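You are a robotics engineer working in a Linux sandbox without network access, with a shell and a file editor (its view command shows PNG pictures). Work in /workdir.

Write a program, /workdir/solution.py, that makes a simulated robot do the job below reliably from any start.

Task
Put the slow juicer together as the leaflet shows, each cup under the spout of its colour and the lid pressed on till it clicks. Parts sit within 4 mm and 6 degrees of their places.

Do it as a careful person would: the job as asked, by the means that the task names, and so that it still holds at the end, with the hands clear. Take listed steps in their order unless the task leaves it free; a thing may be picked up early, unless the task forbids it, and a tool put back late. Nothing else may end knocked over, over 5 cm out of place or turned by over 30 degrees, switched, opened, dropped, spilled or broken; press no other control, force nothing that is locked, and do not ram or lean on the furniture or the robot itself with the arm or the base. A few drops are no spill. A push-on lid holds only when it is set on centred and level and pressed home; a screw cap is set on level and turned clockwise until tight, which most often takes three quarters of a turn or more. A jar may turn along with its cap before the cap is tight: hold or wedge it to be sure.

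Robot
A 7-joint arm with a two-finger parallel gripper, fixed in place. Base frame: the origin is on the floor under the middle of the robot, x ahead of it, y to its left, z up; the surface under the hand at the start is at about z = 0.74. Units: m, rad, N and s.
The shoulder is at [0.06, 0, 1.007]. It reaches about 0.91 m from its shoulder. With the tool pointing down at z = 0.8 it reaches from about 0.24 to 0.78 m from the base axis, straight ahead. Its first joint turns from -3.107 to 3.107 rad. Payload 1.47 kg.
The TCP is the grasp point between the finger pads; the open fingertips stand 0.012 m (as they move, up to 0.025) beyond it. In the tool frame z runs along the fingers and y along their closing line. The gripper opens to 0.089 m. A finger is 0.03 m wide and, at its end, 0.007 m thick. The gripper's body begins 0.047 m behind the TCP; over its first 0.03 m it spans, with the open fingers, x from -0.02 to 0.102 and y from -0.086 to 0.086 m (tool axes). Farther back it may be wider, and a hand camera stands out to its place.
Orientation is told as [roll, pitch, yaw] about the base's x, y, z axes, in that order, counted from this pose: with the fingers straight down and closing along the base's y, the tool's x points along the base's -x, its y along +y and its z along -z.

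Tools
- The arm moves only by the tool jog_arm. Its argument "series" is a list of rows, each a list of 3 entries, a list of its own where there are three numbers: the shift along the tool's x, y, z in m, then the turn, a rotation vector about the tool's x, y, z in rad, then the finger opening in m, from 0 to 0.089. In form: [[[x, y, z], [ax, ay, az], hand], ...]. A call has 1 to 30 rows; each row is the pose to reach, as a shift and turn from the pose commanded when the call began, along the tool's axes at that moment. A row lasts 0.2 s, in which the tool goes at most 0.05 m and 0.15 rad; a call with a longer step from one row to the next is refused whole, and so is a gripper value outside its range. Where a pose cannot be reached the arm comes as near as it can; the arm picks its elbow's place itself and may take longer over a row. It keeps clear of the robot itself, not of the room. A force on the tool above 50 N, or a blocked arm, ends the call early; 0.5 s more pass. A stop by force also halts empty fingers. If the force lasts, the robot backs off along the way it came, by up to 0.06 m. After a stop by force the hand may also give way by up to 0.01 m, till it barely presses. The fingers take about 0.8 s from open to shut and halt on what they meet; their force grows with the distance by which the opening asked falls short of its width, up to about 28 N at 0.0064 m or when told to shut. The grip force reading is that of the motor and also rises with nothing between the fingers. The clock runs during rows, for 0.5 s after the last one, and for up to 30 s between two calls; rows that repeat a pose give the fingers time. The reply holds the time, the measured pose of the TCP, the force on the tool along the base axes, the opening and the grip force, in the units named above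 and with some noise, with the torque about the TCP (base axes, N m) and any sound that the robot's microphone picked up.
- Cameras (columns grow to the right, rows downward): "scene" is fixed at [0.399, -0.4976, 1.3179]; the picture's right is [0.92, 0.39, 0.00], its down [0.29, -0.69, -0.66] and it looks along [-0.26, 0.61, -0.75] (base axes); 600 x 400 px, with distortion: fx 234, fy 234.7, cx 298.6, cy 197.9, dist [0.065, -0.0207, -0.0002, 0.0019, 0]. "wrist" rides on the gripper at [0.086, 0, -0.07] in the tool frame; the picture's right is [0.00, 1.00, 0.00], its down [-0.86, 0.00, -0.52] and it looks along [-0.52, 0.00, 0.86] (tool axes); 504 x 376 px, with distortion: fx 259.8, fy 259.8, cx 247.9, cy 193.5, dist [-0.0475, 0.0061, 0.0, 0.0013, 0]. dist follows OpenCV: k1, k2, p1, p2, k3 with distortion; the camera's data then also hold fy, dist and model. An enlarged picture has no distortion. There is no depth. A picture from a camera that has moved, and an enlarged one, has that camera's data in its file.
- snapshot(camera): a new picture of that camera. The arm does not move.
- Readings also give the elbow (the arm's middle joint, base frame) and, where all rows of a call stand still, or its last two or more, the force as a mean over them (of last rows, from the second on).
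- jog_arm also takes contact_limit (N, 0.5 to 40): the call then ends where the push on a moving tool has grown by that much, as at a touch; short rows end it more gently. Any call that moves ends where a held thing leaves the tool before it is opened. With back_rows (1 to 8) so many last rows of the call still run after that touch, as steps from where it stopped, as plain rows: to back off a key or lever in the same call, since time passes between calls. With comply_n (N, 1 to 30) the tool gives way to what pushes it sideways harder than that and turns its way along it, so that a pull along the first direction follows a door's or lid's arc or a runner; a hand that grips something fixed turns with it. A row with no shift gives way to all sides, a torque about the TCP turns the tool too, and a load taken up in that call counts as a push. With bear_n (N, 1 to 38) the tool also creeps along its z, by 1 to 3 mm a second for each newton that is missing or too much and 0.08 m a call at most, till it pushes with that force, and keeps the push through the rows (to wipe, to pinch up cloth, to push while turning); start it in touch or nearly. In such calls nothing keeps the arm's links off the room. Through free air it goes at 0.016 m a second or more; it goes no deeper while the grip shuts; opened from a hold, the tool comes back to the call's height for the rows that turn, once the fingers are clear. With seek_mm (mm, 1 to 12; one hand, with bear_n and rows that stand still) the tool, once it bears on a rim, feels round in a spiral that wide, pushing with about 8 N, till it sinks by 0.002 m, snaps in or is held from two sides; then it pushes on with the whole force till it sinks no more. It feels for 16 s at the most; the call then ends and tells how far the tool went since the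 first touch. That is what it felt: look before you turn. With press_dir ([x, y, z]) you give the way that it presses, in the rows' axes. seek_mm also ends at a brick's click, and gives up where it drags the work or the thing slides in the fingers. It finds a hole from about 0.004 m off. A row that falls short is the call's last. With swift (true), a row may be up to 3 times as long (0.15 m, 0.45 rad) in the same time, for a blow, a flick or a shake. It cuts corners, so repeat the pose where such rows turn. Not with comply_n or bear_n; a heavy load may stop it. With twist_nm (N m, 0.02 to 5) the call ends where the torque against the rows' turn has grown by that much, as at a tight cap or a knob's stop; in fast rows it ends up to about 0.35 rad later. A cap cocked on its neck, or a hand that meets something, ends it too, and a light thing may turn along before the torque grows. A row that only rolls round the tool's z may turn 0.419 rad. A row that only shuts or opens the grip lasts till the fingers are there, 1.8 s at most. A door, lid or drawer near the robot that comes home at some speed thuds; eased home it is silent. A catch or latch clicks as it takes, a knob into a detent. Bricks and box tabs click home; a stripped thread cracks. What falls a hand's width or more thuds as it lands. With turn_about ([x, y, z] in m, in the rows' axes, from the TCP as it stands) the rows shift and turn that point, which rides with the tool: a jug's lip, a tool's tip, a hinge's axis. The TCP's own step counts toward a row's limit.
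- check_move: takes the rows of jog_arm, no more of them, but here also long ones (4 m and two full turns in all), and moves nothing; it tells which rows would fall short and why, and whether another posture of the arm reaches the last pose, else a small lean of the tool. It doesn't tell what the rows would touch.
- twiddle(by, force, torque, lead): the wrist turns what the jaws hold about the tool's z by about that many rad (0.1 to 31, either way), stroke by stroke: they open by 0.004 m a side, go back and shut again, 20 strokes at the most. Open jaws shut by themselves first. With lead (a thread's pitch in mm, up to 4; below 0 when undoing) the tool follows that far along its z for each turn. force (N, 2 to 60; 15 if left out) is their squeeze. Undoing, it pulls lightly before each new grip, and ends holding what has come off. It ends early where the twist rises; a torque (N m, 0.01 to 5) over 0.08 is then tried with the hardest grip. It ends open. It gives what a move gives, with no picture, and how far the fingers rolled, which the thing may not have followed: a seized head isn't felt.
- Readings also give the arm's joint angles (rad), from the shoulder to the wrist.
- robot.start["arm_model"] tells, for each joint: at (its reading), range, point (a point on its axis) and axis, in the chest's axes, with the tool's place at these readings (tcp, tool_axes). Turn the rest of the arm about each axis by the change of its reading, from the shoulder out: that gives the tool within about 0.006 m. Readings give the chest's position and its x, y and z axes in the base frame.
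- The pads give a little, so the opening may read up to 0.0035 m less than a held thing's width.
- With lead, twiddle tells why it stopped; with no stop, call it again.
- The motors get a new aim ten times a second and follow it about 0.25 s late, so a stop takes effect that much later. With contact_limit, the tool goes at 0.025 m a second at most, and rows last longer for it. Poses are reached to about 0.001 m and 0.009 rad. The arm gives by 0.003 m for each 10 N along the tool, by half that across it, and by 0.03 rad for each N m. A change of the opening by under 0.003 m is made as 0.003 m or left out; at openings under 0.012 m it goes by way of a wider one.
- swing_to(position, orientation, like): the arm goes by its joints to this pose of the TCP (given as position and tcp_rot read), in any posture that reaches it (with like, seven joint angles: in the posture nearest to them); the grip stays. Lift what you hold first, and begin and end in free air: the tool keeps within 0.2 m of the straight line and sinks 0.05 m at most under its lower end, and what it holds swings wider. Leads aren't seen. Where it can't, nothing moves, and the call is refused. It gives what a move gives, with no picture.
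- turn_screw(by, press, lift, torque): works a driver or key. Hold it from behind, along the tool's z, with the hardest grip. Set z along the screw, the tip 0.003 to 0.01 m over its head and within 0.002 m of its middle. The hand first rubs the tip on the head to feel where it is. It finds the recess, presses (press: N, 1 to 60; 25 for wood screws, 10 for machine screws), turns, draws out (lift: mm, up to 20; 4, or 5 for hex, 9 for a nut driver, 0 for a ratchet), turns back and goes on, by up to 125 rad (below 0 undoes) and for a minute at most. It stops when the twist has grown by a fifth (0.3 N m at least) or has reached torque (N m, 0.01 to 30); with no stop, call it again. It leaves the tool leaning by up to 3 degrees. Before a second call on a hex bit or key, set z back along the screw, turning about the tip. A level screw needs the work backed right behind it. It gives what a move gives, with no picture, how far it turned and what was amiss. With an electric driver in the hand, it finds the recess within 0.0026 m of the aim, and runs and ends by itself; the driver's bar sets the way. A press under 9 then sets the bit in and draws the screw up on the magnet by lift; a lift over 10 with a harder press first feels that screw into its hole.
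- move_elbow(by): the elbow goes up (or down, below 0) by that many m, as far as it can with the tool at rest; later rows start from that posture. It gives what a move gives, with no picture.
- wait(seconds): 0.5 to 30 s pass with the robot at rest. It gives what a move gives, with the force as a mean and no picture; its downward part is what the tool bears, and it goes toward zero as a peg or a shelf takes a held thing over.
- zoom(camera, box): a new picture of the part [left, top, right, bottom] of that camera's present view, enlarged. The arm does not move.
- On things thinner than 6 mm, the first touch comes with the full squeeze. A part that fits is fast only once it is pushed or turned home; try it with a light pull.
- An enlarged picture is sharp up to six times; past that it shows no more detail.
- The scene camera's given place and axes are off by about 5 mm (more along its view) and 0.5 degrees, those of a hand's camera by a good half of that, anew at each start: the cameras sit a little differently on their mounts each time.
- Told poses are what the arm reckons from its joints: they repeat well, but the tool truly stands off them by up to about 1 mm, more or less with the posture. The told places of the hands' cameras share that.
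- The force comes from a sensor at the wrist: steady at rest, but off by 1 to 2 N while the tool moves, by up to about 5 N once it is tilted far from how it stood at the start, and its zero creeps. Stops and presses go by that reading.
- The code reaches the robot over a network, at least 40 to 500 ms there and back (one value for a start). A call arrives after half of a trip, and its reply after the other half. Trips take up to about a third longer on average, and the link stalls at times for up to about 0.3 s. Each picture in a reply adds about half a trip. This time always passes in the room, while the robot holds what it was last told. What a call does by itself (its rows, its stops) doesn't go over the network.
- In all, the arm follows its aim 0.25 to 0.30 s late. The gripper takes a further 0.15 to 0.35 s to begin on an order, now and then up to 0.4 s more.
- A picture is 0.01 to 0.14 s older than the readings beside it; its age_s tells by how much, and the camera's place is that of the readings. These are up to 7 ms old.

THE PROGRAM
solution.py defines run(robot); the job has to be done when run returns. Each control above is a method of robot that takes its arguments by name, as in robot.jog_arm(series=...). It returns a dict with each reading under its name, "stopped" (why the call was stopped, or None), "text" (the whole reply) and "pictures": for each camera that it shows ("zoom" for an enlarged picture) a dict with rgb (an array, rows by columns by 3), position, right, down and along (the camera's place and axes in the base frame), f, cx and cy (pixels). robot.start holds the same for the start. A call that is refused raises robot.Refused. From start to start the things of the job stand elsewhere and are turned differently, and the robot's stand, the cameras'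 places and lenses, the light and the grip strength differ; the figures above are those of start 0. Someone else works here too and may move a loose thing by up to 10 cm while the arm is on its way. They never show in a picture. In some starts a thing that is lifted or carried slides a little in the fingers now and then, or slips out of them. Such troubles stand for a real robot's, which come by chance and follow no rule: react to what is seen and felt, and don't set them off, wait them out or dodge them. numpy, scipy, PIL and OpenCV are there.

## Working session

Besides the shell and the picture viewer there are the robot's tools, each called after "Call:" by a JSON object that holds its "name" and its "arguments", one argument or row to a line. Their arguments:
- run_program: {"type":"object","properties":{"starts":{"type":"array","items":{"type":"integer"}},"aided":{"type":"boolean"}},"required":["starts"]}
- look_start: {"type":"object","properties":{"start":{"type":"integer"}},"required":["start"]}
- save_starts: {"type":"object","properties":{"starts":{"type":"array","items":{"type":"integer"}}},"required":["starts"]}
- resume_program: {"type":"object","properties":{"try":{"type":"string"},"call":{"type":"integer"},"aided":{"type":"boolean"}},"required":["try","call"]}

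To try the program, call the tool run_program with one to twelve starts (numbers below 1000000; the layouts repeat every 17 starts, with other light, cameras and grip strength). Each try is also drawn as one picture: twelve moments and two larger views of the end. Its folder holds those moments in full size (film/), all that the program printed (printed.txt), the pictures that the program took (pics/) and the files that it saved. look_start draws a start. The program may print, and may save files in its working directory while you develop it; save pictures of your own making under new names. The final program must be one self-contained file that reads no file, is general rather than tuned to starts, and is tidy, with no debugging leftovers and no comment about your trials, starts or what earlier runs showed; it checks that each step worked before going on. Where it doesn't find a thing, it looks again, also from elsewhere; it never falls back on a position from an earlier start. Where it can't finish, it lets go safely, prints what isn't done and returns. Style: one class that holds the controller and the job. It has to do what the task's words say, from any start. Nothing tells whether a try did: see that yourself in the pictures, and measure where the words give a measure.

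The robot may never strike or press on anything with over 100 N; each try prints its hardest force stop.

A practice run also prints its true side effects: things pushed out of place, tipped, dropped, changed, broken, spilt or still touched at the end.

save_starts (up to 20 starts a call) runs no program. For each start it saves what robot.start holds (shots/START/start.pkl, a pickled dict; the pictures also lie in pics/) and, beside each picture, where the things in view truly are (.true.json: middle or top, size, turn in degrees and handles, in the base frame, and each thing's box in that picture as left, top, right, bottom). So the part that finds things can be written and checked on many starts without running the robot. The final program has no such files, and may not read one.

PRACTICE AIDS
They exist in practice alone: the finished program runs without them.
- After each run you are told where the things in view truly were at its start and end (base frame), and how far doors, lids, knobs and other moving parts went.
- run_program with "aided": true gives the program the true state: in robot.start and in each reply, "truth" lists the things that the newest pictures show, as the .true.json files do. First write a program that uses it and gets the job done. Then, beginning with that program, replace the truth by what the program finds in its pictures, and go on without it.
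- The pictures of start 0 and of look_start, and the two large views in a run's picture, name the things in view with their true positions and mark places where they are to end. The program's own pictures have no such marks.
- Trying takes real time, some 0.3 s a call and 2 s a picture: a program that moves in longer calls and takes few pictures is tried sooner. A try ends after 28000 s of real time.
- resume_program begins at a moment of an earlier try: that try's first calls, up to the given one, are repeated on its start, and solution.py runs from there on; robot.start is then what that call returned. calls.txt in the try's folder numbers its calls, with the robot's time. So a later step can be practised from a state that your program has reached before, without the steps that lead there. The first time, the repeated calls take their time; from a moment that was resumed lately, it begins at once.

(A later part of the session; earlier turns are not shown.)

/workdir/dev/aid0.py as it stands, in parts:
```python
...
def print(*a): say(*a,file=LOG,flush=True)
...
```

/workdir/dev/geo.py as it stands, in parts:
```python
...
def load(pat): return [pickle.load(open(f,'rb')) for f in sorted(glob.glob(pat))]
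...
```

View /workdir/dev/a.png

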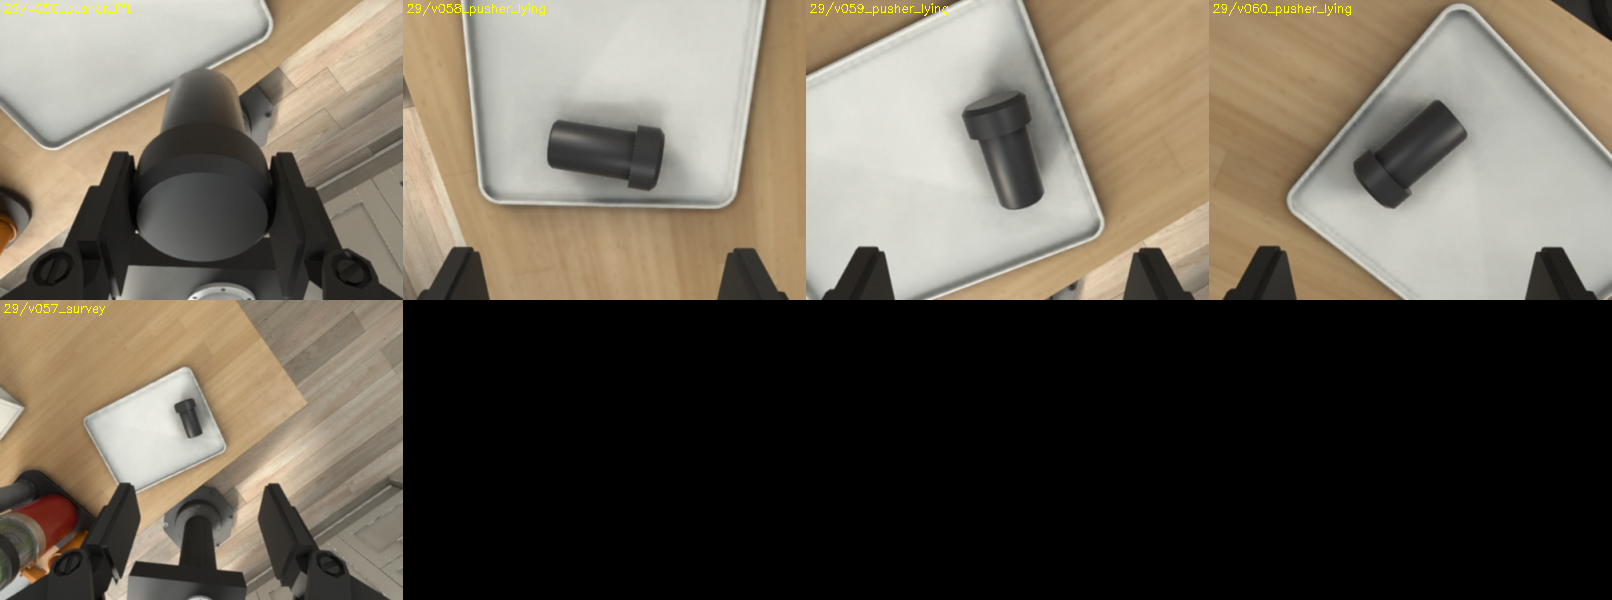

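```bash
cd /workdir && ls && ls dev && wc -l dev/*.py && cat dev/main0.py
```

```text
dev
pics
runs
shots
solution.py
start0
a.png
aid0.py
b.png
ba.py
base.py
cal0.npy
cal0.py
cal1.npy
cen.pkl
ev.py
geo.py
gr.py
hand.py
m2.py
m_scene0.png
m_scene1.png
m_wrist0.png
m_wrist1.png
main0.py
mont.py
ov.py
rz.py
short.sh
tplan.py
truths.txt
vw.py
   63 dev/aid0.py
   35 dev/ba.py
   88 dev/base.py
   20 dev/cal0.py
   12 dev/ev.py
   39 dev/geo.py
   13 dev/gr.py
   22 dev/hand.py
   10 dev/m2.py
  424 dev/main0.py
   20 dev/mont.py
   21 dev/ov.py
   15 dev/rz.py
   18 dev/tplan.py
    8 dev/vw.py
  808 total
from collections import namedtuple

import cv2
import numpy as np
from scipy.optimize import least_squares
from scipy.spatial.transform import Rotation

X, Y, Z = np.eye(3)
TABLE = 0.74

# name: height, solids (x, radius, bottom, top), seat (x, z), entry, floor, wall, width, depth, folds
Part = namedtuple('Part', 'height solids seat entry floor wall width depth folds')
PARTS = {
    'base': Part(.166, [(0, .063, 0, .143), (.03, .04, 0, .16), (-.03, .04, 0, .16), (.09, .06, 0, .016), (-.09, .06, 0, .016)], (0, 0), 0, 0, 0, 0, 0, 1),
    'juice cup': Part(.095, [(0, .029, 0, .095)], (.102, .012), .016, 0, 0, .0575, .024, 36),
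    'pulp cup': Part(.095, [(0, .029, 0, .095)], (-.102, .012), .016, 0, 0, .0575, .024, 36),
    'bowl': Part(.058, [(0, .058, 0, .058), (.08, .018, 0, .025), (-.08, .02, 0, .03)], (0, .135), .166, .160, .0562, .005, .028, 1),
    'cage': Part(.068, [(0, .053, 0, .068)], (0, .139), .193, .193, .0513, .006, .020, 6),
    'strainer': Part(.082, [(0, .047, 0, .082)], (0, .139), .207, .207, .0447, .007, .018, 36),
    'auger': Part(.091, [(0, .031, 0, .065), (0, .011, 0, .091)], (0, .143), .221, 0, 0, .022, .019, 36),
    'lid': Part(.125, [(0, .063, 0, .057), (0, .026, 0, .125)], (0, .1845), .193, 0, 0, .051, .040, 36),
    'pusher': Part(.088, [(0, .026, 0, .088)], (0, .2415), .308, .308, 0, .052, .019, 36),
}
ORDER = ['juice cup', 'pulp cup', 'bowl', 'cage', 'strainer', 'auger', 'lid', 'pusher']


def frame(shift=(0, 0, 0), turn=(0, 0, 0)):
    shift, turn = np.broadcast_arrays(np.asarray(shift, float), np.asarray(turn, float))
    pose = np.zeros(shift.shape[:-1] + (4, 4))
    pose[..., :3, :3] = Rotation.from_rotvec(turn.reshape(-1, 3).copy()).as_matrix().reshape(*shift.shape, 3)
    pose[..., :3, 3] = shift
    pose[..., 3, 3] = 1
    return pose


def turned(axis, angle):
    return frame(turn=np.multiply.outer(angle, axis))


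def raised(pose, by):
    return frame(np.multiply.outer(by, Z)) @ pose


def turn_of(pose):
    return Rotation.from_matrix(pose[..., :3, :3]).as_rotvec()


def moved(pose, points):
    return points @ np.swapaxes(pose[..., :3, :3], -1, -2) + pose[..., None, :3, 3]


def wrap(angle):
    return (angle + np.pi) % (2 * np.pi) - np.pi


inverse = np.linalg.inv
DOWN = turned(Y, np.pi)
CAMERA = np.array([[0, -.8555, -.5177, .086], [1, 0, 0, 0], [0, -.5177, .8555, -.07], [0, 0, 0, 1]])


def fingertip(gap):
    return np.sqrt(.055 ** 2 - (gap / 2 - .009) ** 2) - .030


def finger_balls(gap):
    tip, balls = fingertip(gap), []
    for side in (-1, 1):
        balls += [(x, side * (gap / 2 + .0045 + .07 * back), tip - back, .0055 + .07 * back)
                  for x in (-.011, 0, .011) for back in (.005, .012, .02, .028, .036)]
        pivot = side * (gap / 2 + .013), tip - .045
        for root in ((side * (.05 + .25 * gap), tip - .072), (side * .015, -.065)):
            balls += [(x, y, z, .012) for x in (-.005, .005) for y, z in np.linspace(pivot, root, 5)]
    return np.array(balls)


BODY_BALLS = np.array([(x, y, z, .015) for y in (-.035, 0, .035) for x, z in
                       ((-.008, -.062), (.015, -.062), (.04, -.062), (.065, -.062), (.087, -.062), (.087, -.09),
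                        (-.022, -.078), (-.045, -.089), (-.045, -.11))] + [(0, 0, z, .05) for z in (-.13, -.17, -.21, -.25)])


class Trouble(Exception):
    pass


class Juicer:
    def __init__(self, robot):
        self.robot = robot
        self.read(robot.start)
        self.opening = .089
        model = robot.start['arm_model']
        chest = frame(robot.start['chest position'])
        chest[:3, :3] = np.transpose(robot.start['chest axes'])
        self.rest_joints = np.array(model['at'])
        self.pivots = moved(chest, np.array(model['point']))
        self.axes = np.array(model['axis']) @ chest[:3, :3].T
        self.axes /= np.linalg.norm(self.axes, axis=1)[:, None]
        self.rest_tool = frame(model['tcp'])
        self.rest_tool[:3, :3] = np.transpose(model['tool_axes'])
        self.rest_tool = chest @ self.rest_tool
        self.shoulder = self.pivots[0] * [1, 1, 0]
        self.mount = np.eye(4)
        self.poses = {}
        self.seated = []

    # arm
    def read(self, reply):
        self.reply = reply
        self.tool = frame(reply['position'], Rotation.from_euler('xyz', reply['tcp_rot']).as_rotvec()) @ DOWN
        self.gap = reply['finger_gap']
        return reply

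    def polar(self, pose):
        x, y, z = np.moveaxis(pose[..., :3, 3] - self.shoulder, -1, 0)
        return np.arctan2(y, x), np.hypot(x, y), z

    def solve(self, tools):
        azimuth = self.polar(tools)[0]
        joints = np.tile([0, .4, 0, 1.3, 0, 1.4, 0], (len(tools), 1))
        joints[:, 0] = azimuth
        joints[:, 6] = wrap(azimuth - np.arctan2(-tools[:, 0, 1], tools[:, 1, 1]) - np.pi)
        for _ in range(20):
            link, pivots, axes = np.tile(np.eye(4), (len(tools), 1, 1)), [], []
            for pivot, axis, angle in zip(self.pivots, self.axes, (joints - self.rest_joints).T):
                pivots.append(link[:, :3, :3] @ pivot + link[:, :3, 3])
                axes.append(link[:, :3, :3] @ axis)
                link = link @ frame(pivot) @ turned(axis, angle) @ frame(-pivot)
            tool, pivots, axes = link @ self.rest_tool, np.stack(pivots, 1), np.stack(axes, 1)
            slopes = np.dstack([np.cross(axes, tool[:, None, :3, 3] - pivots), .3 * axes])
            slopes[:, 2] = 0
            error = np.hstack([(tools - tool)[:, :3, 3], .3 * turn_of(tools @ inverse(tool))])
            step = np.linalg.solve(slopes @ slopes.transpose(0, 2, 1) + 2e-4 * np.eye(7), slopes @ error[..., None])
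            joints += np.clip(step[..., 0], -.3, .3)
            joints[:, 3] = np.maximum(joints[:, 3], .62)
        joints[:, 6] = wrap(joints[:, 6])
        return joints, np.linalg.norm(error, axis=1) < .001, pivots

    def within_reach(self, pose):
        place = frame(pose[:3, 3])
        leans = turned(-turned(Z, self.polar(pose)[0])[:3, 1], np.arange(0, 1.1, .02))
        options = place @ leans @ inverse(place) @ pose
        return options[np.argmax(self.solve(options)[1])]

    def follow(self, path, **options):
        for chunk in np.array_split(np.array(path), -(-len(path) // 28)):
            rows = inverse(self.tool) @ chunk
            series = [[row[:3, 3].tolist(), turn_of(row).tolist(), float(self.opening)] for row in rows]
            if self.read(self.robot.jog_arm(series=series, **options))['stopped']:
                return False
        return True

    def line(self, goal, step=.03, **options):
        shift, turn = (goal - self.tool)[:3, 3], turn_of(inverse(self.tool) @ goal)
        count = int(max(np.linalg.norm(shift) / step, np.linalg.norm(turn) / .1)) + 1
        share = np.minimum(np.arange(1, count + 2) / count, 1)[:, None]
        return self.follow(frame(share * shift) @ self.tool @ frame(turn=share * turn), **options)

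    def sweep(self, goal):
        ends = np.array([self.tool, goal])
        azimuth, radius, height = self.polar(ends)
        change = goal[:3, :3] @ self.tool[:3, :3].T
        twist = np.arctan2(change[1, 0] - change[0, 1], change[0, 0] + change[1, 1])
        unwound = np.diff(azimuth - self.solve(ends)[0][:, 6])[0]
        twist = unwound + wrap(twist - unwound)
        lean = turn_of(inverse(turned(Z, twist) @ self.tool) @ goal)
        length = np.linalg.norm([np.diff(azimuth) * radius.max(), np.diff(radius), np.diff(height)])
        count = int(max(length / .025, np.hypot(twist, np.linalg.norm(lean)) / .075)) + 2
        share = (1 - np.cos(np.pi * np.arange(1, count + 1) / count)) / 2
        azimuth, radius, height = (start + share * (end - start) for start, end in (azimuth, radius, height))
        path = turned(Z, share * twist) @ self.tool @ frame(turn=np.outer(share, lean))
        for _ in range(12):
            path[:, :3, 3] = self.shoulder + np.c_[radius * np.cos(azimuth), radius * np.sin(azimuth), height]
            short = ~self.solve(path[:-1])[1]
            if not short.any():
                break
            radius = radius - .01 * np.sin(np.pi * share)
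        return self.follow(path)

    def swing(self, goal):
        joints = self.solve(goal[None])[0][0]
        self.read(self.robot.swing_to(position=goal[:3, 3].tolist(), like=joints.tolist(),
                                      orientation=Rotation.from_matrix((goal @ DOWN)[:3, :3]).as_euler('xyz').tolist()))

    def set_opening(self, opening):
        self.opening = opening
        self.follow([self.tool] * 2)

    def skyline(self, without=None):
        return max([pose[2, 3] + PARTS[name].height for name, pose in self.poses.items() if name != without],
                   default=TABLE + PARTS['base'].height)

    def travel(self, goal):
        """Take the empty hand over everything to the goal."""
        height = self.skyline() + .11
        if self.tool[2, 3] < height - .01:
            self.line(self.within_reach(raised(self.tool, height - self.tool[2, 3])))
        self.swing(self.within_reach(raised(goal, max(height - goal[2, 3], 0))))
        self.line(self.within_reach(goal))

    def stance(self, place, roll=0., tilt=0.):
        pose = frame(place)
        return pose @ turned(Z, self.polar(pose)[0] + np.pi - roll) @ DOWN @ turned(Y, tilt)

    # planning
    def seat(self, name):
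        x, z = PARTS[name].seat
        return self.poses['base'] @ frame([x, 0, z])

    def clearance(self, name, pose, points, radii):
        x, y, z = np.moveaxis(moved(inverse(pose), points), -1, 0)
        return np.min([np.maximum(np.hypot(x - middle, y) - radius, np.maximum(z - top, bottom - z)) - radii
                       for middle, radius, bottom, top in PARTS[name].solids], axis=(0, 2))

    def strain(self, name, tools, poses, rise):
        part = PARTS[name]
        joints, reached, pivots = self.solve(tools)
        high_joints, high_reached, _ = self.solve(raised(tools, rise))
        fingers = finger_balls(self.release_gap(name))
        forearm = np.linspace(pivots[:, 3], pivots[:, 5], 6, axis=1)
        body = np.hstack([moved(tools, BODY_BALLS[:, :3]), forearm]), np.r_[BODY_BALLS[:, 3], [.055] * 6]
        hand = np.hstack([moved(tools, fingers[:, :3]), body[0]]), np.r_[fingers[:, 3], body[1]]
        room = np.min([self.clearance(other, pose, *(body if other == name else hand))
                       for other, pose in poses.items()] + [(hand[0][..., 2] - hand[1]).min(1) - TABLE], axis=0)
        spare = .6 if name == 'auger' else 0
        cost = 6 * np.maximum(1 - room / .015, 0) ** 2 + 50 * (room < .002) + ((abs(joints[:, 6]) + spare) / 2.2) ** 6
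        cost += (np.maximum(.95 - np.minimum(joints[:, 3], high_joints[:, 3]), 0) / .3) ** 2
        return cost + 1000 * ~(reached & high_reached)

    def release_gap(self, name):
        return PARTS[name].width + .022

    def turns(self, name):
        return turned(Z, np.arange(PARTS[name].folds) * 2 * np.pi / PARTS[name].folds)

    def place_strain(self, name, grips):
        seat = self.seat(name)
        poses = {other: pose for other, pose in self.poses.items()
                 if other != name and np.linalg.norm((pose - seat)[:2, 3]) > .02}
        return self.strain(name, seat @ grips, poses, PARTS[name].entry + .025 - PARTS[name].seat[1])

    def plan_grip(self, name):
        part, pose = PARTS[name], self.poses[name]
        tilts = np.radians([-20, -10, 0, 5, 10, 15, 20, 30, 45])
        sides = [-part.wall, part.wall] if part.wall else [0]
        side, ease, tilt, yaw = (a.ravel() for a in np.meshgrid(sides, [0, .007], tilts, np.radians(np.arange(0, 360, 10)), indexing='ij'))
        inset = min(part.depth / 2, .015)
        grips = (turned(Z, yaw) @ frame(np.outer(side, Y) + np.outer(part.height - part.depth + inset + ease, Z)) @ DOWN
                 @ turned(Y, tilt) @ frame((inset - fingertip(part.width)) * Z))
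        place = self.place_strain(name, grips).reshape(-1, part.folds, 36 // part.folds)
        cost = np.broadcast_to(place.min(1, keepdims=True), place.shape).ravel() + (tilt / .3) ** 2 + 3 * (ease > 0)
        cost = cost + self.strain(name, pose @ grips, self.poses, .07)
        best = np.argmin(cost)
        self.note('plan', name, 'side', side[best], 'tilt', np.degrees(tilt[best]).round(), 'cost', cost[best].round(2), 'ease', ease[best])
        if cost[best] > 1000:
            raise Trouble(f'the {name} is out of reach')
        return grips[best]

    # vision
    def look(self, centre=None, radius=None, box=None):
        if box is None:
            x, y, z = moved(inverse(self.tool @ CAMERA @ self.mount), centre[None])[0]
            half = np.minimum(260 * radius / z * np.array([504 / 376, 1]), [252, 188])
            middle = np.clip([248 + 260 * x / z, 193 + 260 * y / z], half, [504, 376] - half)
            box = np.r_[middle - half, middle + half].tolist()
        return self.robot.zoom(camera='wrist', box=box)

    def look_at(self, name, pose):
        part = PARTS[name]
        return self.look(moved(pose, .55 * part.height * Z[None])[0], max(abs(s[0]) + s[1] for s in part.solids) + .04)

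    # job
    def pick(self, name):
        part = PARTS[name]
        grip = self.plan_grip(name)
        goal = self.poses[name] @ grip
        self.opening = self.release_gap(name)
        self.travel(raised(goal, TABLE + .18 - goal[2, 3]))
        known = self.poses[name]
        self.locate(name, 'look')
        if np.linalg.norm((self.poses[name] - known)[:3, 3]) > .015:
            return None
        goal = self.poses[name] @ grip
        self.line(raised(goal, part.depth + .015), .01)
        if not self.line(goal, .003, contact_limit=5):
            self.line(raised(self.tool, .07))
            return None
        known = self.poses[name]
        self.locate(name, 'near')
        if np.linalg.norm((self.poses[name] - known)[:3, 3]) > .005:
            self.line(raised(self.tool, .07))
            return None
        self.set_opening(0)
        if abs(self.gap - part.width) > .004:
            self.set_opening(self.release_gap(name))
            self.line(raised(self.tool, .07))
            return None
        return grip

    def carry(self, name, grip):
        part = PARTS[name]
        foot = (self.tool @ inverse(grip))[2, 3]
        if not self.line(self.within_reach(raised(self.tool, TABLE + .15 - foot)), .015):
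            return None
        grip = self.in_hand(name, grip, 'lift')
        if grip is None:
            return None
        options = self.turns(name) @ grip
        seat = self.seat(name) @ self.turns(name)[np.argmin(self.place_strain(name, options))]
        hover = raised(seat, self.skyline(name) + .02 - seat[2, 3]) @ grip
        height = hover[2, 3] + .015
        for goal in (self.within_reach(raised(self.tool, height - self.tool[2, 3])), self.within_reach(raised(hover, .015))):
            if not self.sweep(goal):
                return None
        self.line(self.within_reach(hover), .015)
        return seat, grip

    def insert(self, name, seat, grip):
        part = PARTS[name]
        grip = self.in_hand(name, grip, 'hover')
        if grip is None:
            return False
        entry = self.poses['base'][2, 3] + part.entry
        above = raised(seat, entry + .006 - seat[2, 3])
        if self.skyline(name) - entry > .03:
            self.line(raised(above, .015) @ grip, .005, contact_limit=5)
            grip = self.in_hand(name, grip, 'low')
            if grip is None:
                return False
        self.line(above @ grip, .004, contact_limit=5)
        for _ in range(2):
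            if np.linalg.norm((self.tool @ inverse(grip) - above)[:2, 3]) > .0005:
                self.line(above @ grip)
        goal = seat @ grip
        fingers = finger_balls(part.width)
        lowest = (moved(goal, fingers[:, :3])[:, 2] - fingers[:, 3]).min()
        goal = raised(goal, max(self.poses['base'][2, 3] + part.floor + .002 - lowest, 0))
        free = self.line(goal, .002, contact_limit=4)
        self.note('down', name, free, 'left', ((self.tool - goal)[:3, 3] * 1e3).round(1))
        grip = self.in_hand(name, grip, 'down')
        if name == 'auger':
            self.mesh_auger(goal)
        return True

    def mesh_auger(self, goal):
        centre = frame(self.seat('auger')[:3, 3])
        way = 1 if self.reply['joint angles'][6] > 0 else -1

        def spun(angles):
            return centre @ turned(Z, way * np.asarray(angles)) @ inverse(centre) @ self.tool
        for _ in range(8):
            if self.tool[2, 3] < goal[2, 3] + .005:
                break
            self.follow(spun(.03 * np.arange(1, 8)), bear_n=4, twist_nm=.1, press_dir=(-self.tool[2, :3]).tolist())
        self.line(raised(self.tool, goal[2, 3] + .002 - self.tool[2, 3]), .002, contact_limit=4)
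        self.note('auger sunk')
        self.follow(spun(.015 * np.arange(1, 29)), twist_nm=.05)
        self.note('auger stop 1')
        self.follow(spun(-.02 * np.arange(1, 10)))
        self.note('auger mid')

    def let_go(self, name):
        self.set_opening(self.release_gap(name))
        self.line(self.within_reach(raised(self.tool, PARTS[name].depth + .012)), .01)
        self.line(self.within_reach(raised(self.tool, max(.04, TABLE + .21 - self.tool[2, 3]))))

    def touch(self, pose):
        self.line(raised(pose, .005), .005)
        self.line(raised(pose, -.006), .0006, contact_limit=3)
        self.follow([raised(self.tool, -.002)] * 3)
        return self.tool[2, 3]

    def press_lid(self):
        top = raised(self.seat('lid'), PARTS['lid'].height)
        rim = top[:3, 3] - .0235 * turned(Z, self.polar(top)[0])[:3, 0]
        goal = self.within_reach(raised(self.stance(rim), .06))
        goal[:3, 3] = rim - fingertip(0) * goal[:3, 2]
        self.opening = 0
        self.sweep(raised(goal, .025))
        resting = self.touch(goal)
        for _ in range(3):
            for _ in range(20):
                force = np.array(self.reply['wrist_force'])
                if force[2] > 42 or self.reply.get('heard'):
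                    break
                self.follow([frame([*(force[:2] * .0002), -.002]) @ self.tool] * 3)
            self.note('press', force, self.reply.get('heard'))
            sunk = resting - self.touch(goal)
            self.note('sunk', sunk)
            if sunk > .0007:
                break
        self.line(self.within_reach(raised(self.tool, .05)), .01)

    def install(self, name):
        for attempt in range(4):
            grip = self.pick(name)
            held = grip is not None and self.carry(name, grip)
            if held and self.insert(name, *held):
                self.let_go(name)
                self.poses[name] = held[0]
                self.locate(name, 'after')
                return
            self.opening = self.release_gap(name)
            self.search(name)
        raise Trouble(name)

    def survey(self):
        for azimuth in np.radians([-25, 10, 45, 80]):
            self.travel(self.stance(self.shoulder + [.455 * np.cos(azimuth), .455 * np.sin(azimuth), 1.25], tilt=.45))
            self.survey_shot(self.look(box=[85, 0, 419, 250]))

    def calibrate(self):
        top = moved(self.poses['base'], .14 * Z[None])[0]
        for roll, tilt in ((-2.2, 0), (-.7, .4), (.8, -.1), (2.3, .25)):
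            pose = self.stance(top, roll, tilt) @ frame([.01, 0, -.16])
            self.travel(pose)
            self.calib_shot(self.look(top - .05 * Z, .15))

    def work(self):
        self.survey()
        self.calibrate()
        for name in ORDER:
            self.install(name)
            if name == 'lid':
                self.press_lid()
        self.travel(self.stance(self.shoulder + [.35, 0, 1.2]))
```

```bash
cd /workdir && cat dev/aid0.py && cat dev/vw.py && cat dev/ev.py && ls runs | tail -30
```

```text
import pickle
say=print; LOG=open('log.txt','w')
def print(*a): say(*a,file=LOG,flush=True)
NAMES={'base':'juicer motor base','juice cup':'juice cup','pulp cup':'pulp cup','bowl':'juicing bowl','cage':'wiper cage','strainer':'strainer basket','auger':'auger','lid':'feed chute lid','pusher':'pusher'}
class Spy:
    def __init__(s,robot): s.r=robot; s.start=robot.start; s.Refused=robot.Refused; s.n=0
    def __getattr__(s,k):
        def f(**kw):
            r=getattr(s.r,k)(**kw); s.n+=1
            if k!='zoom':
                skip=('time','position','tcp_rot','wrist_force','wrist_torque','finger_gap','grip_force','joint angles','elbow','chest position','chest axes',"joints allow a turn about the tool's z of",'mean force')
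                extra=[x[:110] for x in r['text'].split('\n') if x.split(':')[0] not in skip]
                print(f'  #{s.n}',k[:3],len(kw.get('series',[])),{a:b for a,b in kw.items() if a in('contact_limit','bear_n','twist_nm')} or '','t',r['time'],r['position'],r['tcp_rot'],'F',r['wrist_force'],'T',r['wrist_torque'],'g',r['finger_gap'],'q',np.round(r['joint angles'],2)[[2,3,6]].tolist(),extra or '')
            return r
        return f
class Aided(Juicer):
    k=0; truth={}
    def note(s,*a): print(*a)
    def keep(s,r,tag):
        t={x['name']:x for x in r.get('truth',[])}; s.truth={**s.truth,**t}; s.k+=1
        pic=dict(r['pictures']['zoom']); pic['png']=cv2.imencode('.png',pic.pop('rgb')[:,:,::-1])[1]
        pickle.dump(dict(pic=pic,tool=s.tool,gap=s.gap,truth=t,alltruth=s.truth,seated=list(s.seated),poses=dict(s.poses)),open(f'v{s.k:03d}_{tag.replace(" ","-")}.pkl','wb'))
        return t
    def true_pose(s,name):
        t=s.truth[NAMES[name]]
        return frame([*t['centre'][:2],t['foot_top_z'][0]],np.radians(t['yaw'])*Z)
    def survey_shot(s,r):
        t=s.keep(r,'survey')
        for n in PARTS:
            if NAMES[n] in t: s.poses[n]=s.true_pose(n)
    def calib_shot(s,r): s.keep(r,'calib'); s.poses['base']=s.true_pose('base')
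    def locate(s,name,tag):
        t=s.keep(s.look_at(name,s.poses[name]),name+'_'+tag)
        if NAMES[name] not in t: print('NOT IN VIEW',name); return s.search(name)
        old=s.poses[name]; s.poses[name]=s.true_pose(name); t=t[NAMES[name]]
        print(tag,name,'d',((s.poses[name]-old)[:3,3]*1e3).round(1),'yaw',t['yaw'],'tilt',t['tilt'],t['centre'])
        b=s.true_pose('base')
        if np.abs(b-s.poses['base']).max()>.002: print('BASE MOVED',((b-s.poses['base'])[:3,3]*1e3).round(1)); s.poses['base']=b
        if t['tilt']>20: raise Trouble('tipped '+name)
    def search(s,name):
        print('SEARCH',name)
        s.travel(s.stance([*s.tool[:2,3],1.15],tilt=.4))
        s.survey_shot(s.look(box=[0,0,504,376])); t=s.truth[NAMES[name]]; print('FOUND',name,t['centre'],t['tilt'],t['foot_top_z'])
        if t['tilt']>20 or t['foot_top_z'][0]>.76:
            for roll in (-2,0,2):
                s.travel(s.stance([*t['centre'][:2],max(.98,t['centre'][2]+.15)],roll,.2)); s.keep(s.look(np.array(t['centre']),.12),name+'_lying')
            raise Trouble('tipped '+name)
    def in_hand(s,name,grip,tag):
        exp=s.tool@inverse(grip)
        t=s.keep(s.look_at(name,exp),name+'_'+tag)
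        if abs(s.gap-PARTS[name].width)>.004 or NAMES[name] not in t: print('LOST',name,s.gap); return None
        t=t[NAMES[name]]; c=moved(exp,PARTS[name].height/2*Z[None])[0]; d=np.array(t['centre'])-c
        print(tag,name,'in hand d(tool x,y; up)',(np.r_[(s.tool[:3,:3].T@(d*[1,1,0]))[:2],d[2]]*1e3).round(1),'tilt',t['tilt'],'dyaw',np.degrees(wrap(np.radians(t['yaw'])-np.arctan2(exp[1,0],exp[0,0]))).round(1))
        if np.linalg.norm(d)>.04: print('LOST2'); return None
        if np.linalg.norm(d)<.0015: return grip
        return inverse(frame(d)@exp)@s.tool
def run(robot):
    a=Aided(Spy(robot))
    try: a.work()
    except Trouble as e: print('TROUBLE',e); say('TROUBLE',e)
    for n,t in a.truth.items(): print('END',n,t['centre'],t['yaw'],t['tilt'],t['foot_top_z'])
import sys,pickle,cv2,numpy as np,glob
cols=int(sys.argv[1]); sc=float(sys.argv[2]); ims=[]
for f in sys.argv[3:]:
    d=pickle.load(open(f,'rb')); im=cv2.imdecode(d['pic']['png'],1)
    im=cv2.resize(im,(int(504*sc),int(376*sc)),interpolation=cv2.INTER_AREA)
    cv2.putText(im,f.split('start')[-1][:-4],(3,12),cv2.FONT_HERSHEY_SIMPLEX,0.4,(0,255,255),1); ims.append(im)
while len(ims)%cols: ims.append(np.zeros_like(ims[0]))
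cv2.imwrite('/workdir/dev/a.png',np.vstack([np.hstack(ims[i:i+cols]) for i in range(0,len(ims),cols)]))
import sys,re,numpy as np
for f in sys.argv[1:]:
    print('==',f)
    for l in open(f):
        l=l.rstrip()
        m=re.search(r'\[([^\]]*)\] (tilt|yaw)',l)
        if l.startswith('  #'):
            if re.search('left the|heard|out of reach|blocked|above 50',l): print(l[:5+20],'...',l[l.rfind(" ['"):][:150])
        elif l.startswith(('look','near','lift','hover','low','down','after')) and m:
            v=np.array(m[1].split(),float)
            if np.abs(v).max()>2.5: print(l[:120])
        elif l.startswith(('LOST','NOT','BASE','TROUBLE','FOUND','press','sunk')) or ('False left' in l and 'auger' not in l): print(l[:140])
002_start1
003_start1
004_start16
005_start10
006_start0
007_start0
008_start0
009_start0
010_start0
011_start0
012_start0
013_start0
014_start20
014_start33
015_start18
015_start19
015_start21
015_start22
015_start23
015_start24
016_start25
016_start26
016_start27
016_start28
016_start29
016_start30
016_start31
016_start32
016_start34
016_start50
```

```bash
cd /workdir && ls runs/016_start31 | head -80 && python dev/vw.py 4 0.95 runs/016_start31/v00[1-8]_*.pkl && python - <<'E'
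import pickle,cv2,glob
for f in sorted(glob.glob('runs/016_start31/v0*.pkl'))[:16]:
    d=pickle.load(open(f,'rb')); im=cv2.imdecode(d['pic']['png'],1); print(f,im.shape,d['pic']['f'],d['pic']['cx'],d['pic']['cy'],list(d['pic']))
print(d['truth'])
E
```

```text
calls.txt
film
film.png
log.txt
pics
printed.txt
solution.py
v001_survey.pkl
v002_survey.pkl
v003_survey.pkl
v004_survey.pkl
v005_calib.pkl
v006_calib.pkl
v007_calib.pkl
v008_calib.pkl
v009_juice-cup_look.pkl
v010_juice-cup_near.pkl
v011_survey.pkl
v012_juice-cup_look.pkl
v013_juice-cup_near.pkl
v014_juice-cup_lift.pkl
v015_juice-cup_hover.pkl
v016_juice-cup_low.pkl
v017_juice-cup_down.pkl
v018_juice-cup_after.pkl
v019_pulp-cup_look.pkl
v020_pulp-cup_near.pkl
v021_pulp-cup_lift.pkl
v022_pulp-cup_hover.pkl
v023_pulp-cup_low.pkl
v024_pulp-cup_down.pkl
v025_pulp-cup_after.pkl
v026_bowl_look.pkl
v027_bowl_near.pkl
v028_bowl_lift.pkl
v029_bowl_hover.pkl
v030_bowl_down.pkl
v031_bowl_after.pkl
v032_cage_look.pkl
v033_cage_near.pkl
v034_cage_lift.pkl
v035_cage_hover.pkl
v036_cage_down.pkl
v037_cage_after.pkl
v038_strainer_look.pkl
v039_strainer_near.pkl
v040_strainer_lift.pkl
v041_strainer_hover.pkl
v042_strainer_down.pkl
v043_strainer_after.pkl
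v044_auger_look.pkl
v045_auger_near.pkl
v046_auger_lift.pkl
v047_auger_hover.pkl
v048_auger_down.pkl
v049_auger_after.pkl
v050_lid_look.pkl
v051_lid_near.pkl
v052_lid_lift.pkl
v053_lid_hover.pkl
v054_lid_low.pkl
v055_lid_down.pkl
v056_lid_after.pkl
v057_pusher_look.pkl
v058_pusher_near.pkl
v059_pusher_lift.pkl
v060_pusher_hover.pkl
v061_pusher_down.pkl
v062_pusher_after.pkl
runs/016_start31/v001_survey.pkl (376, 504, 3) 375.0 246.6 292.6 ['position', 'right', 'down', 'along', 'f', 'cx', 'cy', 'age_s', 'png']
runs/016_start31/v002_survey.pkl (376, 504, 3) 375.0 246.6 292.6 ['position', 'right', 'down', 'along', 'f', 'cx', 'cy', 'age_s', 'png']
runs/016_start31/v003_survey.pkl (376, 504, 3) 375.0 246.6 292.6 ['position', 'right', 'down', 'along', 'f', 'cx', 'cy', 'age_s', 'png']
runs/016_start31/v004_survey.pkl (376, 504, 3) 375.0 246.6 292.6 ['position', 'right', 'down', 'along', 'f', 'cx', 'cy', 'age_s', 'png']
runs/016_start31/v005_calib.pkl (376, 504, 3) 345.6 253.8 270.1 ['position', 'right', 'down', 'along', 'f', 'cx', 'cy', 'age_s', 'png']
runs/016_start31/v006_calib.pkl (376, 504, 3) 355.0 252.6 246.0 ['position', 'right', 'down', 'along', 'f', 'cx', 'cy', 'age_s', 'png']
runs/016_start31/v007_calib.pkl (376, 504, 3) 343.1 253.7 269.4 ['position', 'right', 'down', 'along', 'f', 'cx', 'cy', 'age_s', 'png']
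runs/016_start31/v008_calib.pkl (376, 504, 3) 352.3 252.1 254.5 ['position', 'right', 'down', 'along', 'f', 'cx', 'cy', 'age_s', 'png']
runs/016_start31/v009_juice-cup_look.pkl (376, 504, 3) 525.7 254.1 303.4 ['position', 'right', 'down', 'along', 'f', 'cx', 'cy', 'age_s', 'png']
runs/016_start31/v010_juice-cup_near.pkl (376, 504, 3) 356.5 251.8 154.9 ['position', 'right', 'down', 'along', 'f', 'cx', 'cy', 'age_s', 'png']
runs/016_start31/v011_survey.pkl (376, 504, 3) 243.3 248.9 193.8 ['position', 'right', 'down', 'along', 'f', 'cx', 'cy', 'age_s', 'png']
runs/016_start31/v012_juice-cup_look.pkl (376, 504, 3) 521.9 250.9 305.8 ['position', 'right', 'down', 'along', 'f', 'cx', 'cy', 'age_s', 'png']
runs/016_start31/v013_juice-cup_near.pkl (376, 504, 3) 356.3 252.8 154.6 ['position', 'right', 'down', 'along', 'f', 'cx', 'cy', 'age_s', 'png']
runs/016_start31/v014_juice-cup_lift.pkl (376, 504, 3) 355.2 252.8 154.6 ['position', 'right', 'down', 'along', 'f', 'cx', 'cy', 'age_s', 'png']
runs/016_start31/v015_juice-cup_hover.pkl (376, 504, 3) 355.2 252.8 154.6 ['position', 'right', 'down', 'along', 'f', 'cx', 'cy', 'age_s', 'png']
runs/016_start31/v016_juice-cup_low.pkl (376, 504, 3) 355.2 252.8 154.6 ['position', 'right', 'down', 'along', 'f', 'cx', 'cy', 'age_s', 'png']
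{'juicer motor base': {'name': 'juicer motor base', 'centre': [0.328, 0.334, 0.823], 'size': [0.276, 0.136, 0.166], 'yaw': 129.0, 'tilt': 0, 'foot_top_z': [0.74, 0.906]}, 'juice cup': {'name': 'juice cup', 'centre': [0.264, 0.413, 0.824], 'size': [0.058, 0.058, 0.095], 'yaw': 9.0, 'tilt': 0, 'foot_top_z': [0.777, 0.872]}, 'pulp cup': {'name': 'pulp cup', 'centre': [0.103, 0.489, 0.792], 'size': [0.058, 0.058, 0.095], 'yaw': -90.0, 'tilt': 0, 'foot_top_z': [0.745, 0.84]}, 'juicing bowl': {'name': 'juicing bowl', 'centre': [0.18, 0.587, 0.774], 'size': [0.192, 0.116, 0.058], 'yaw': -47.0, 'tilt': 0, 'foot_top_z': [0.745, 0.803]}, 'wiper cage': {'name': 'wiper cage', 'centre': [0.026, 0.616, 0.779], 'size': [0.106, 0.106, 0.068], 'yaw': -47.0, 'tilt': 0, 'foot_top_z': [0.745, 0.813]}, 'strainer basket': {'name': 'strainer basket', 'centre': [0.558, 0.237, 0.786], 'size': [0.094, 0.094, 0.082], 'yaw': -43.0, 'tilt': 0, 'foot_top_z': [0.745, 0.827]}, 'auger': {'name': 'auger', 'centre': [0.534, 0.103, 0.79], 'size': [0.062, 0.062, 0.091], 'yaw': -43.0, 'tilt': 0, 'foot_top_z': [0.745, 0.836]}, 'pusher': {'name': 'pusher', 'centre': [0.597, 0.022, 0.789], 'size': [0.052, 0.052, 0.088], 'yaw': -43.0, 'tilt': 0, 'foot_top_z': [0.745, 0.833]}, 'feed chute lid': {'name': 'feed chute lid', 'centre': [0.666, 0.119, 0.807], 'size': [0.125, 0.125, 0.125], 'yaw': -43.0, 'tilt': 0, 'foot_top_z': [0.745, 0.87]}, 'grey drying tray': {'name': 'grey drying tray', 'centre': [0.121, 0.587, 0.746], 'size': [0.3, 0.23, 0.013], 'yaw': -47.0, 'tilt': 0, 'foot_top_z': [0.74, 0.753]}, 'slow juicer leaflet': {'name': 'slow juicer leaflet', 'centre': [0.531, 0.656, 0.873], 'size': [0.42, 0.193, 0.265], 'yaw': -42.0, 'tilt': 0, 'foot_top_z': [0.74, 1.005]}, 'white drying tray': {'name': 'white drying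 tray', 'centre': [0.586, 0.139, 0.746], 'size': [0.3, 0.23, 0.013], 'yaw': -43.0, 'tilt': 0, 'foot_top_z': [0.74, 0.753]}}
```

View /workdir/dev/a.png

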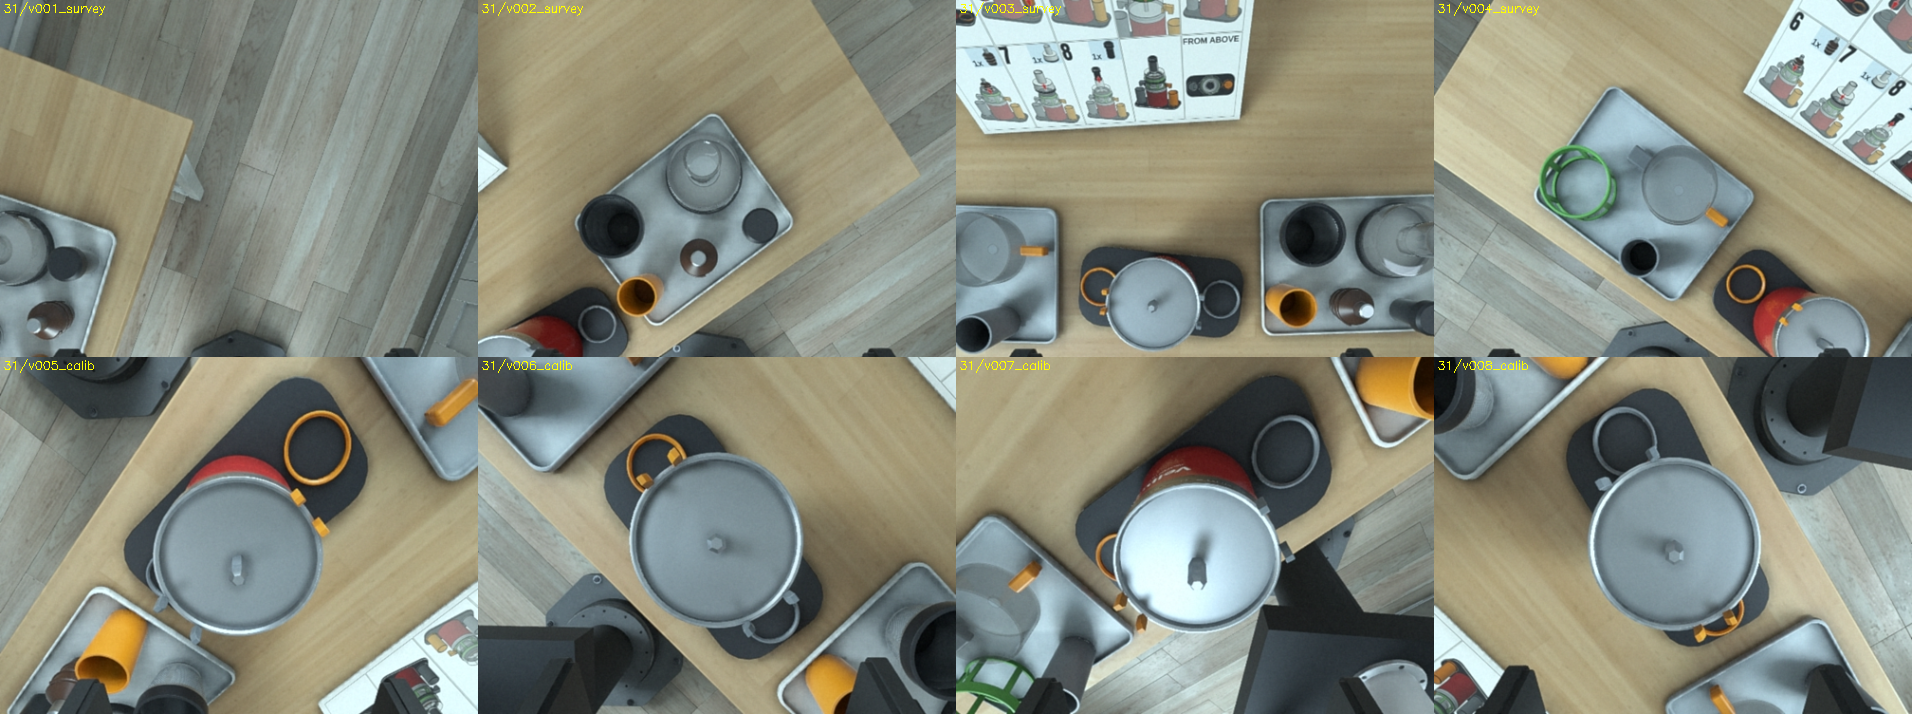

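```bash
cd /workdir && python dev/vw.py 5 0.76 runs/016_start31/v01[2-8]_*.pkl runs/016_start31/v02*.pkl runs/016_start31/v03[0-7]*.pkl | head -0; python - <<'E'
import cv2
im=cv2.imread('/workdir/dev/a.png'); print(im.shape)
E
```

```text
(1425, 1915, 3)
```

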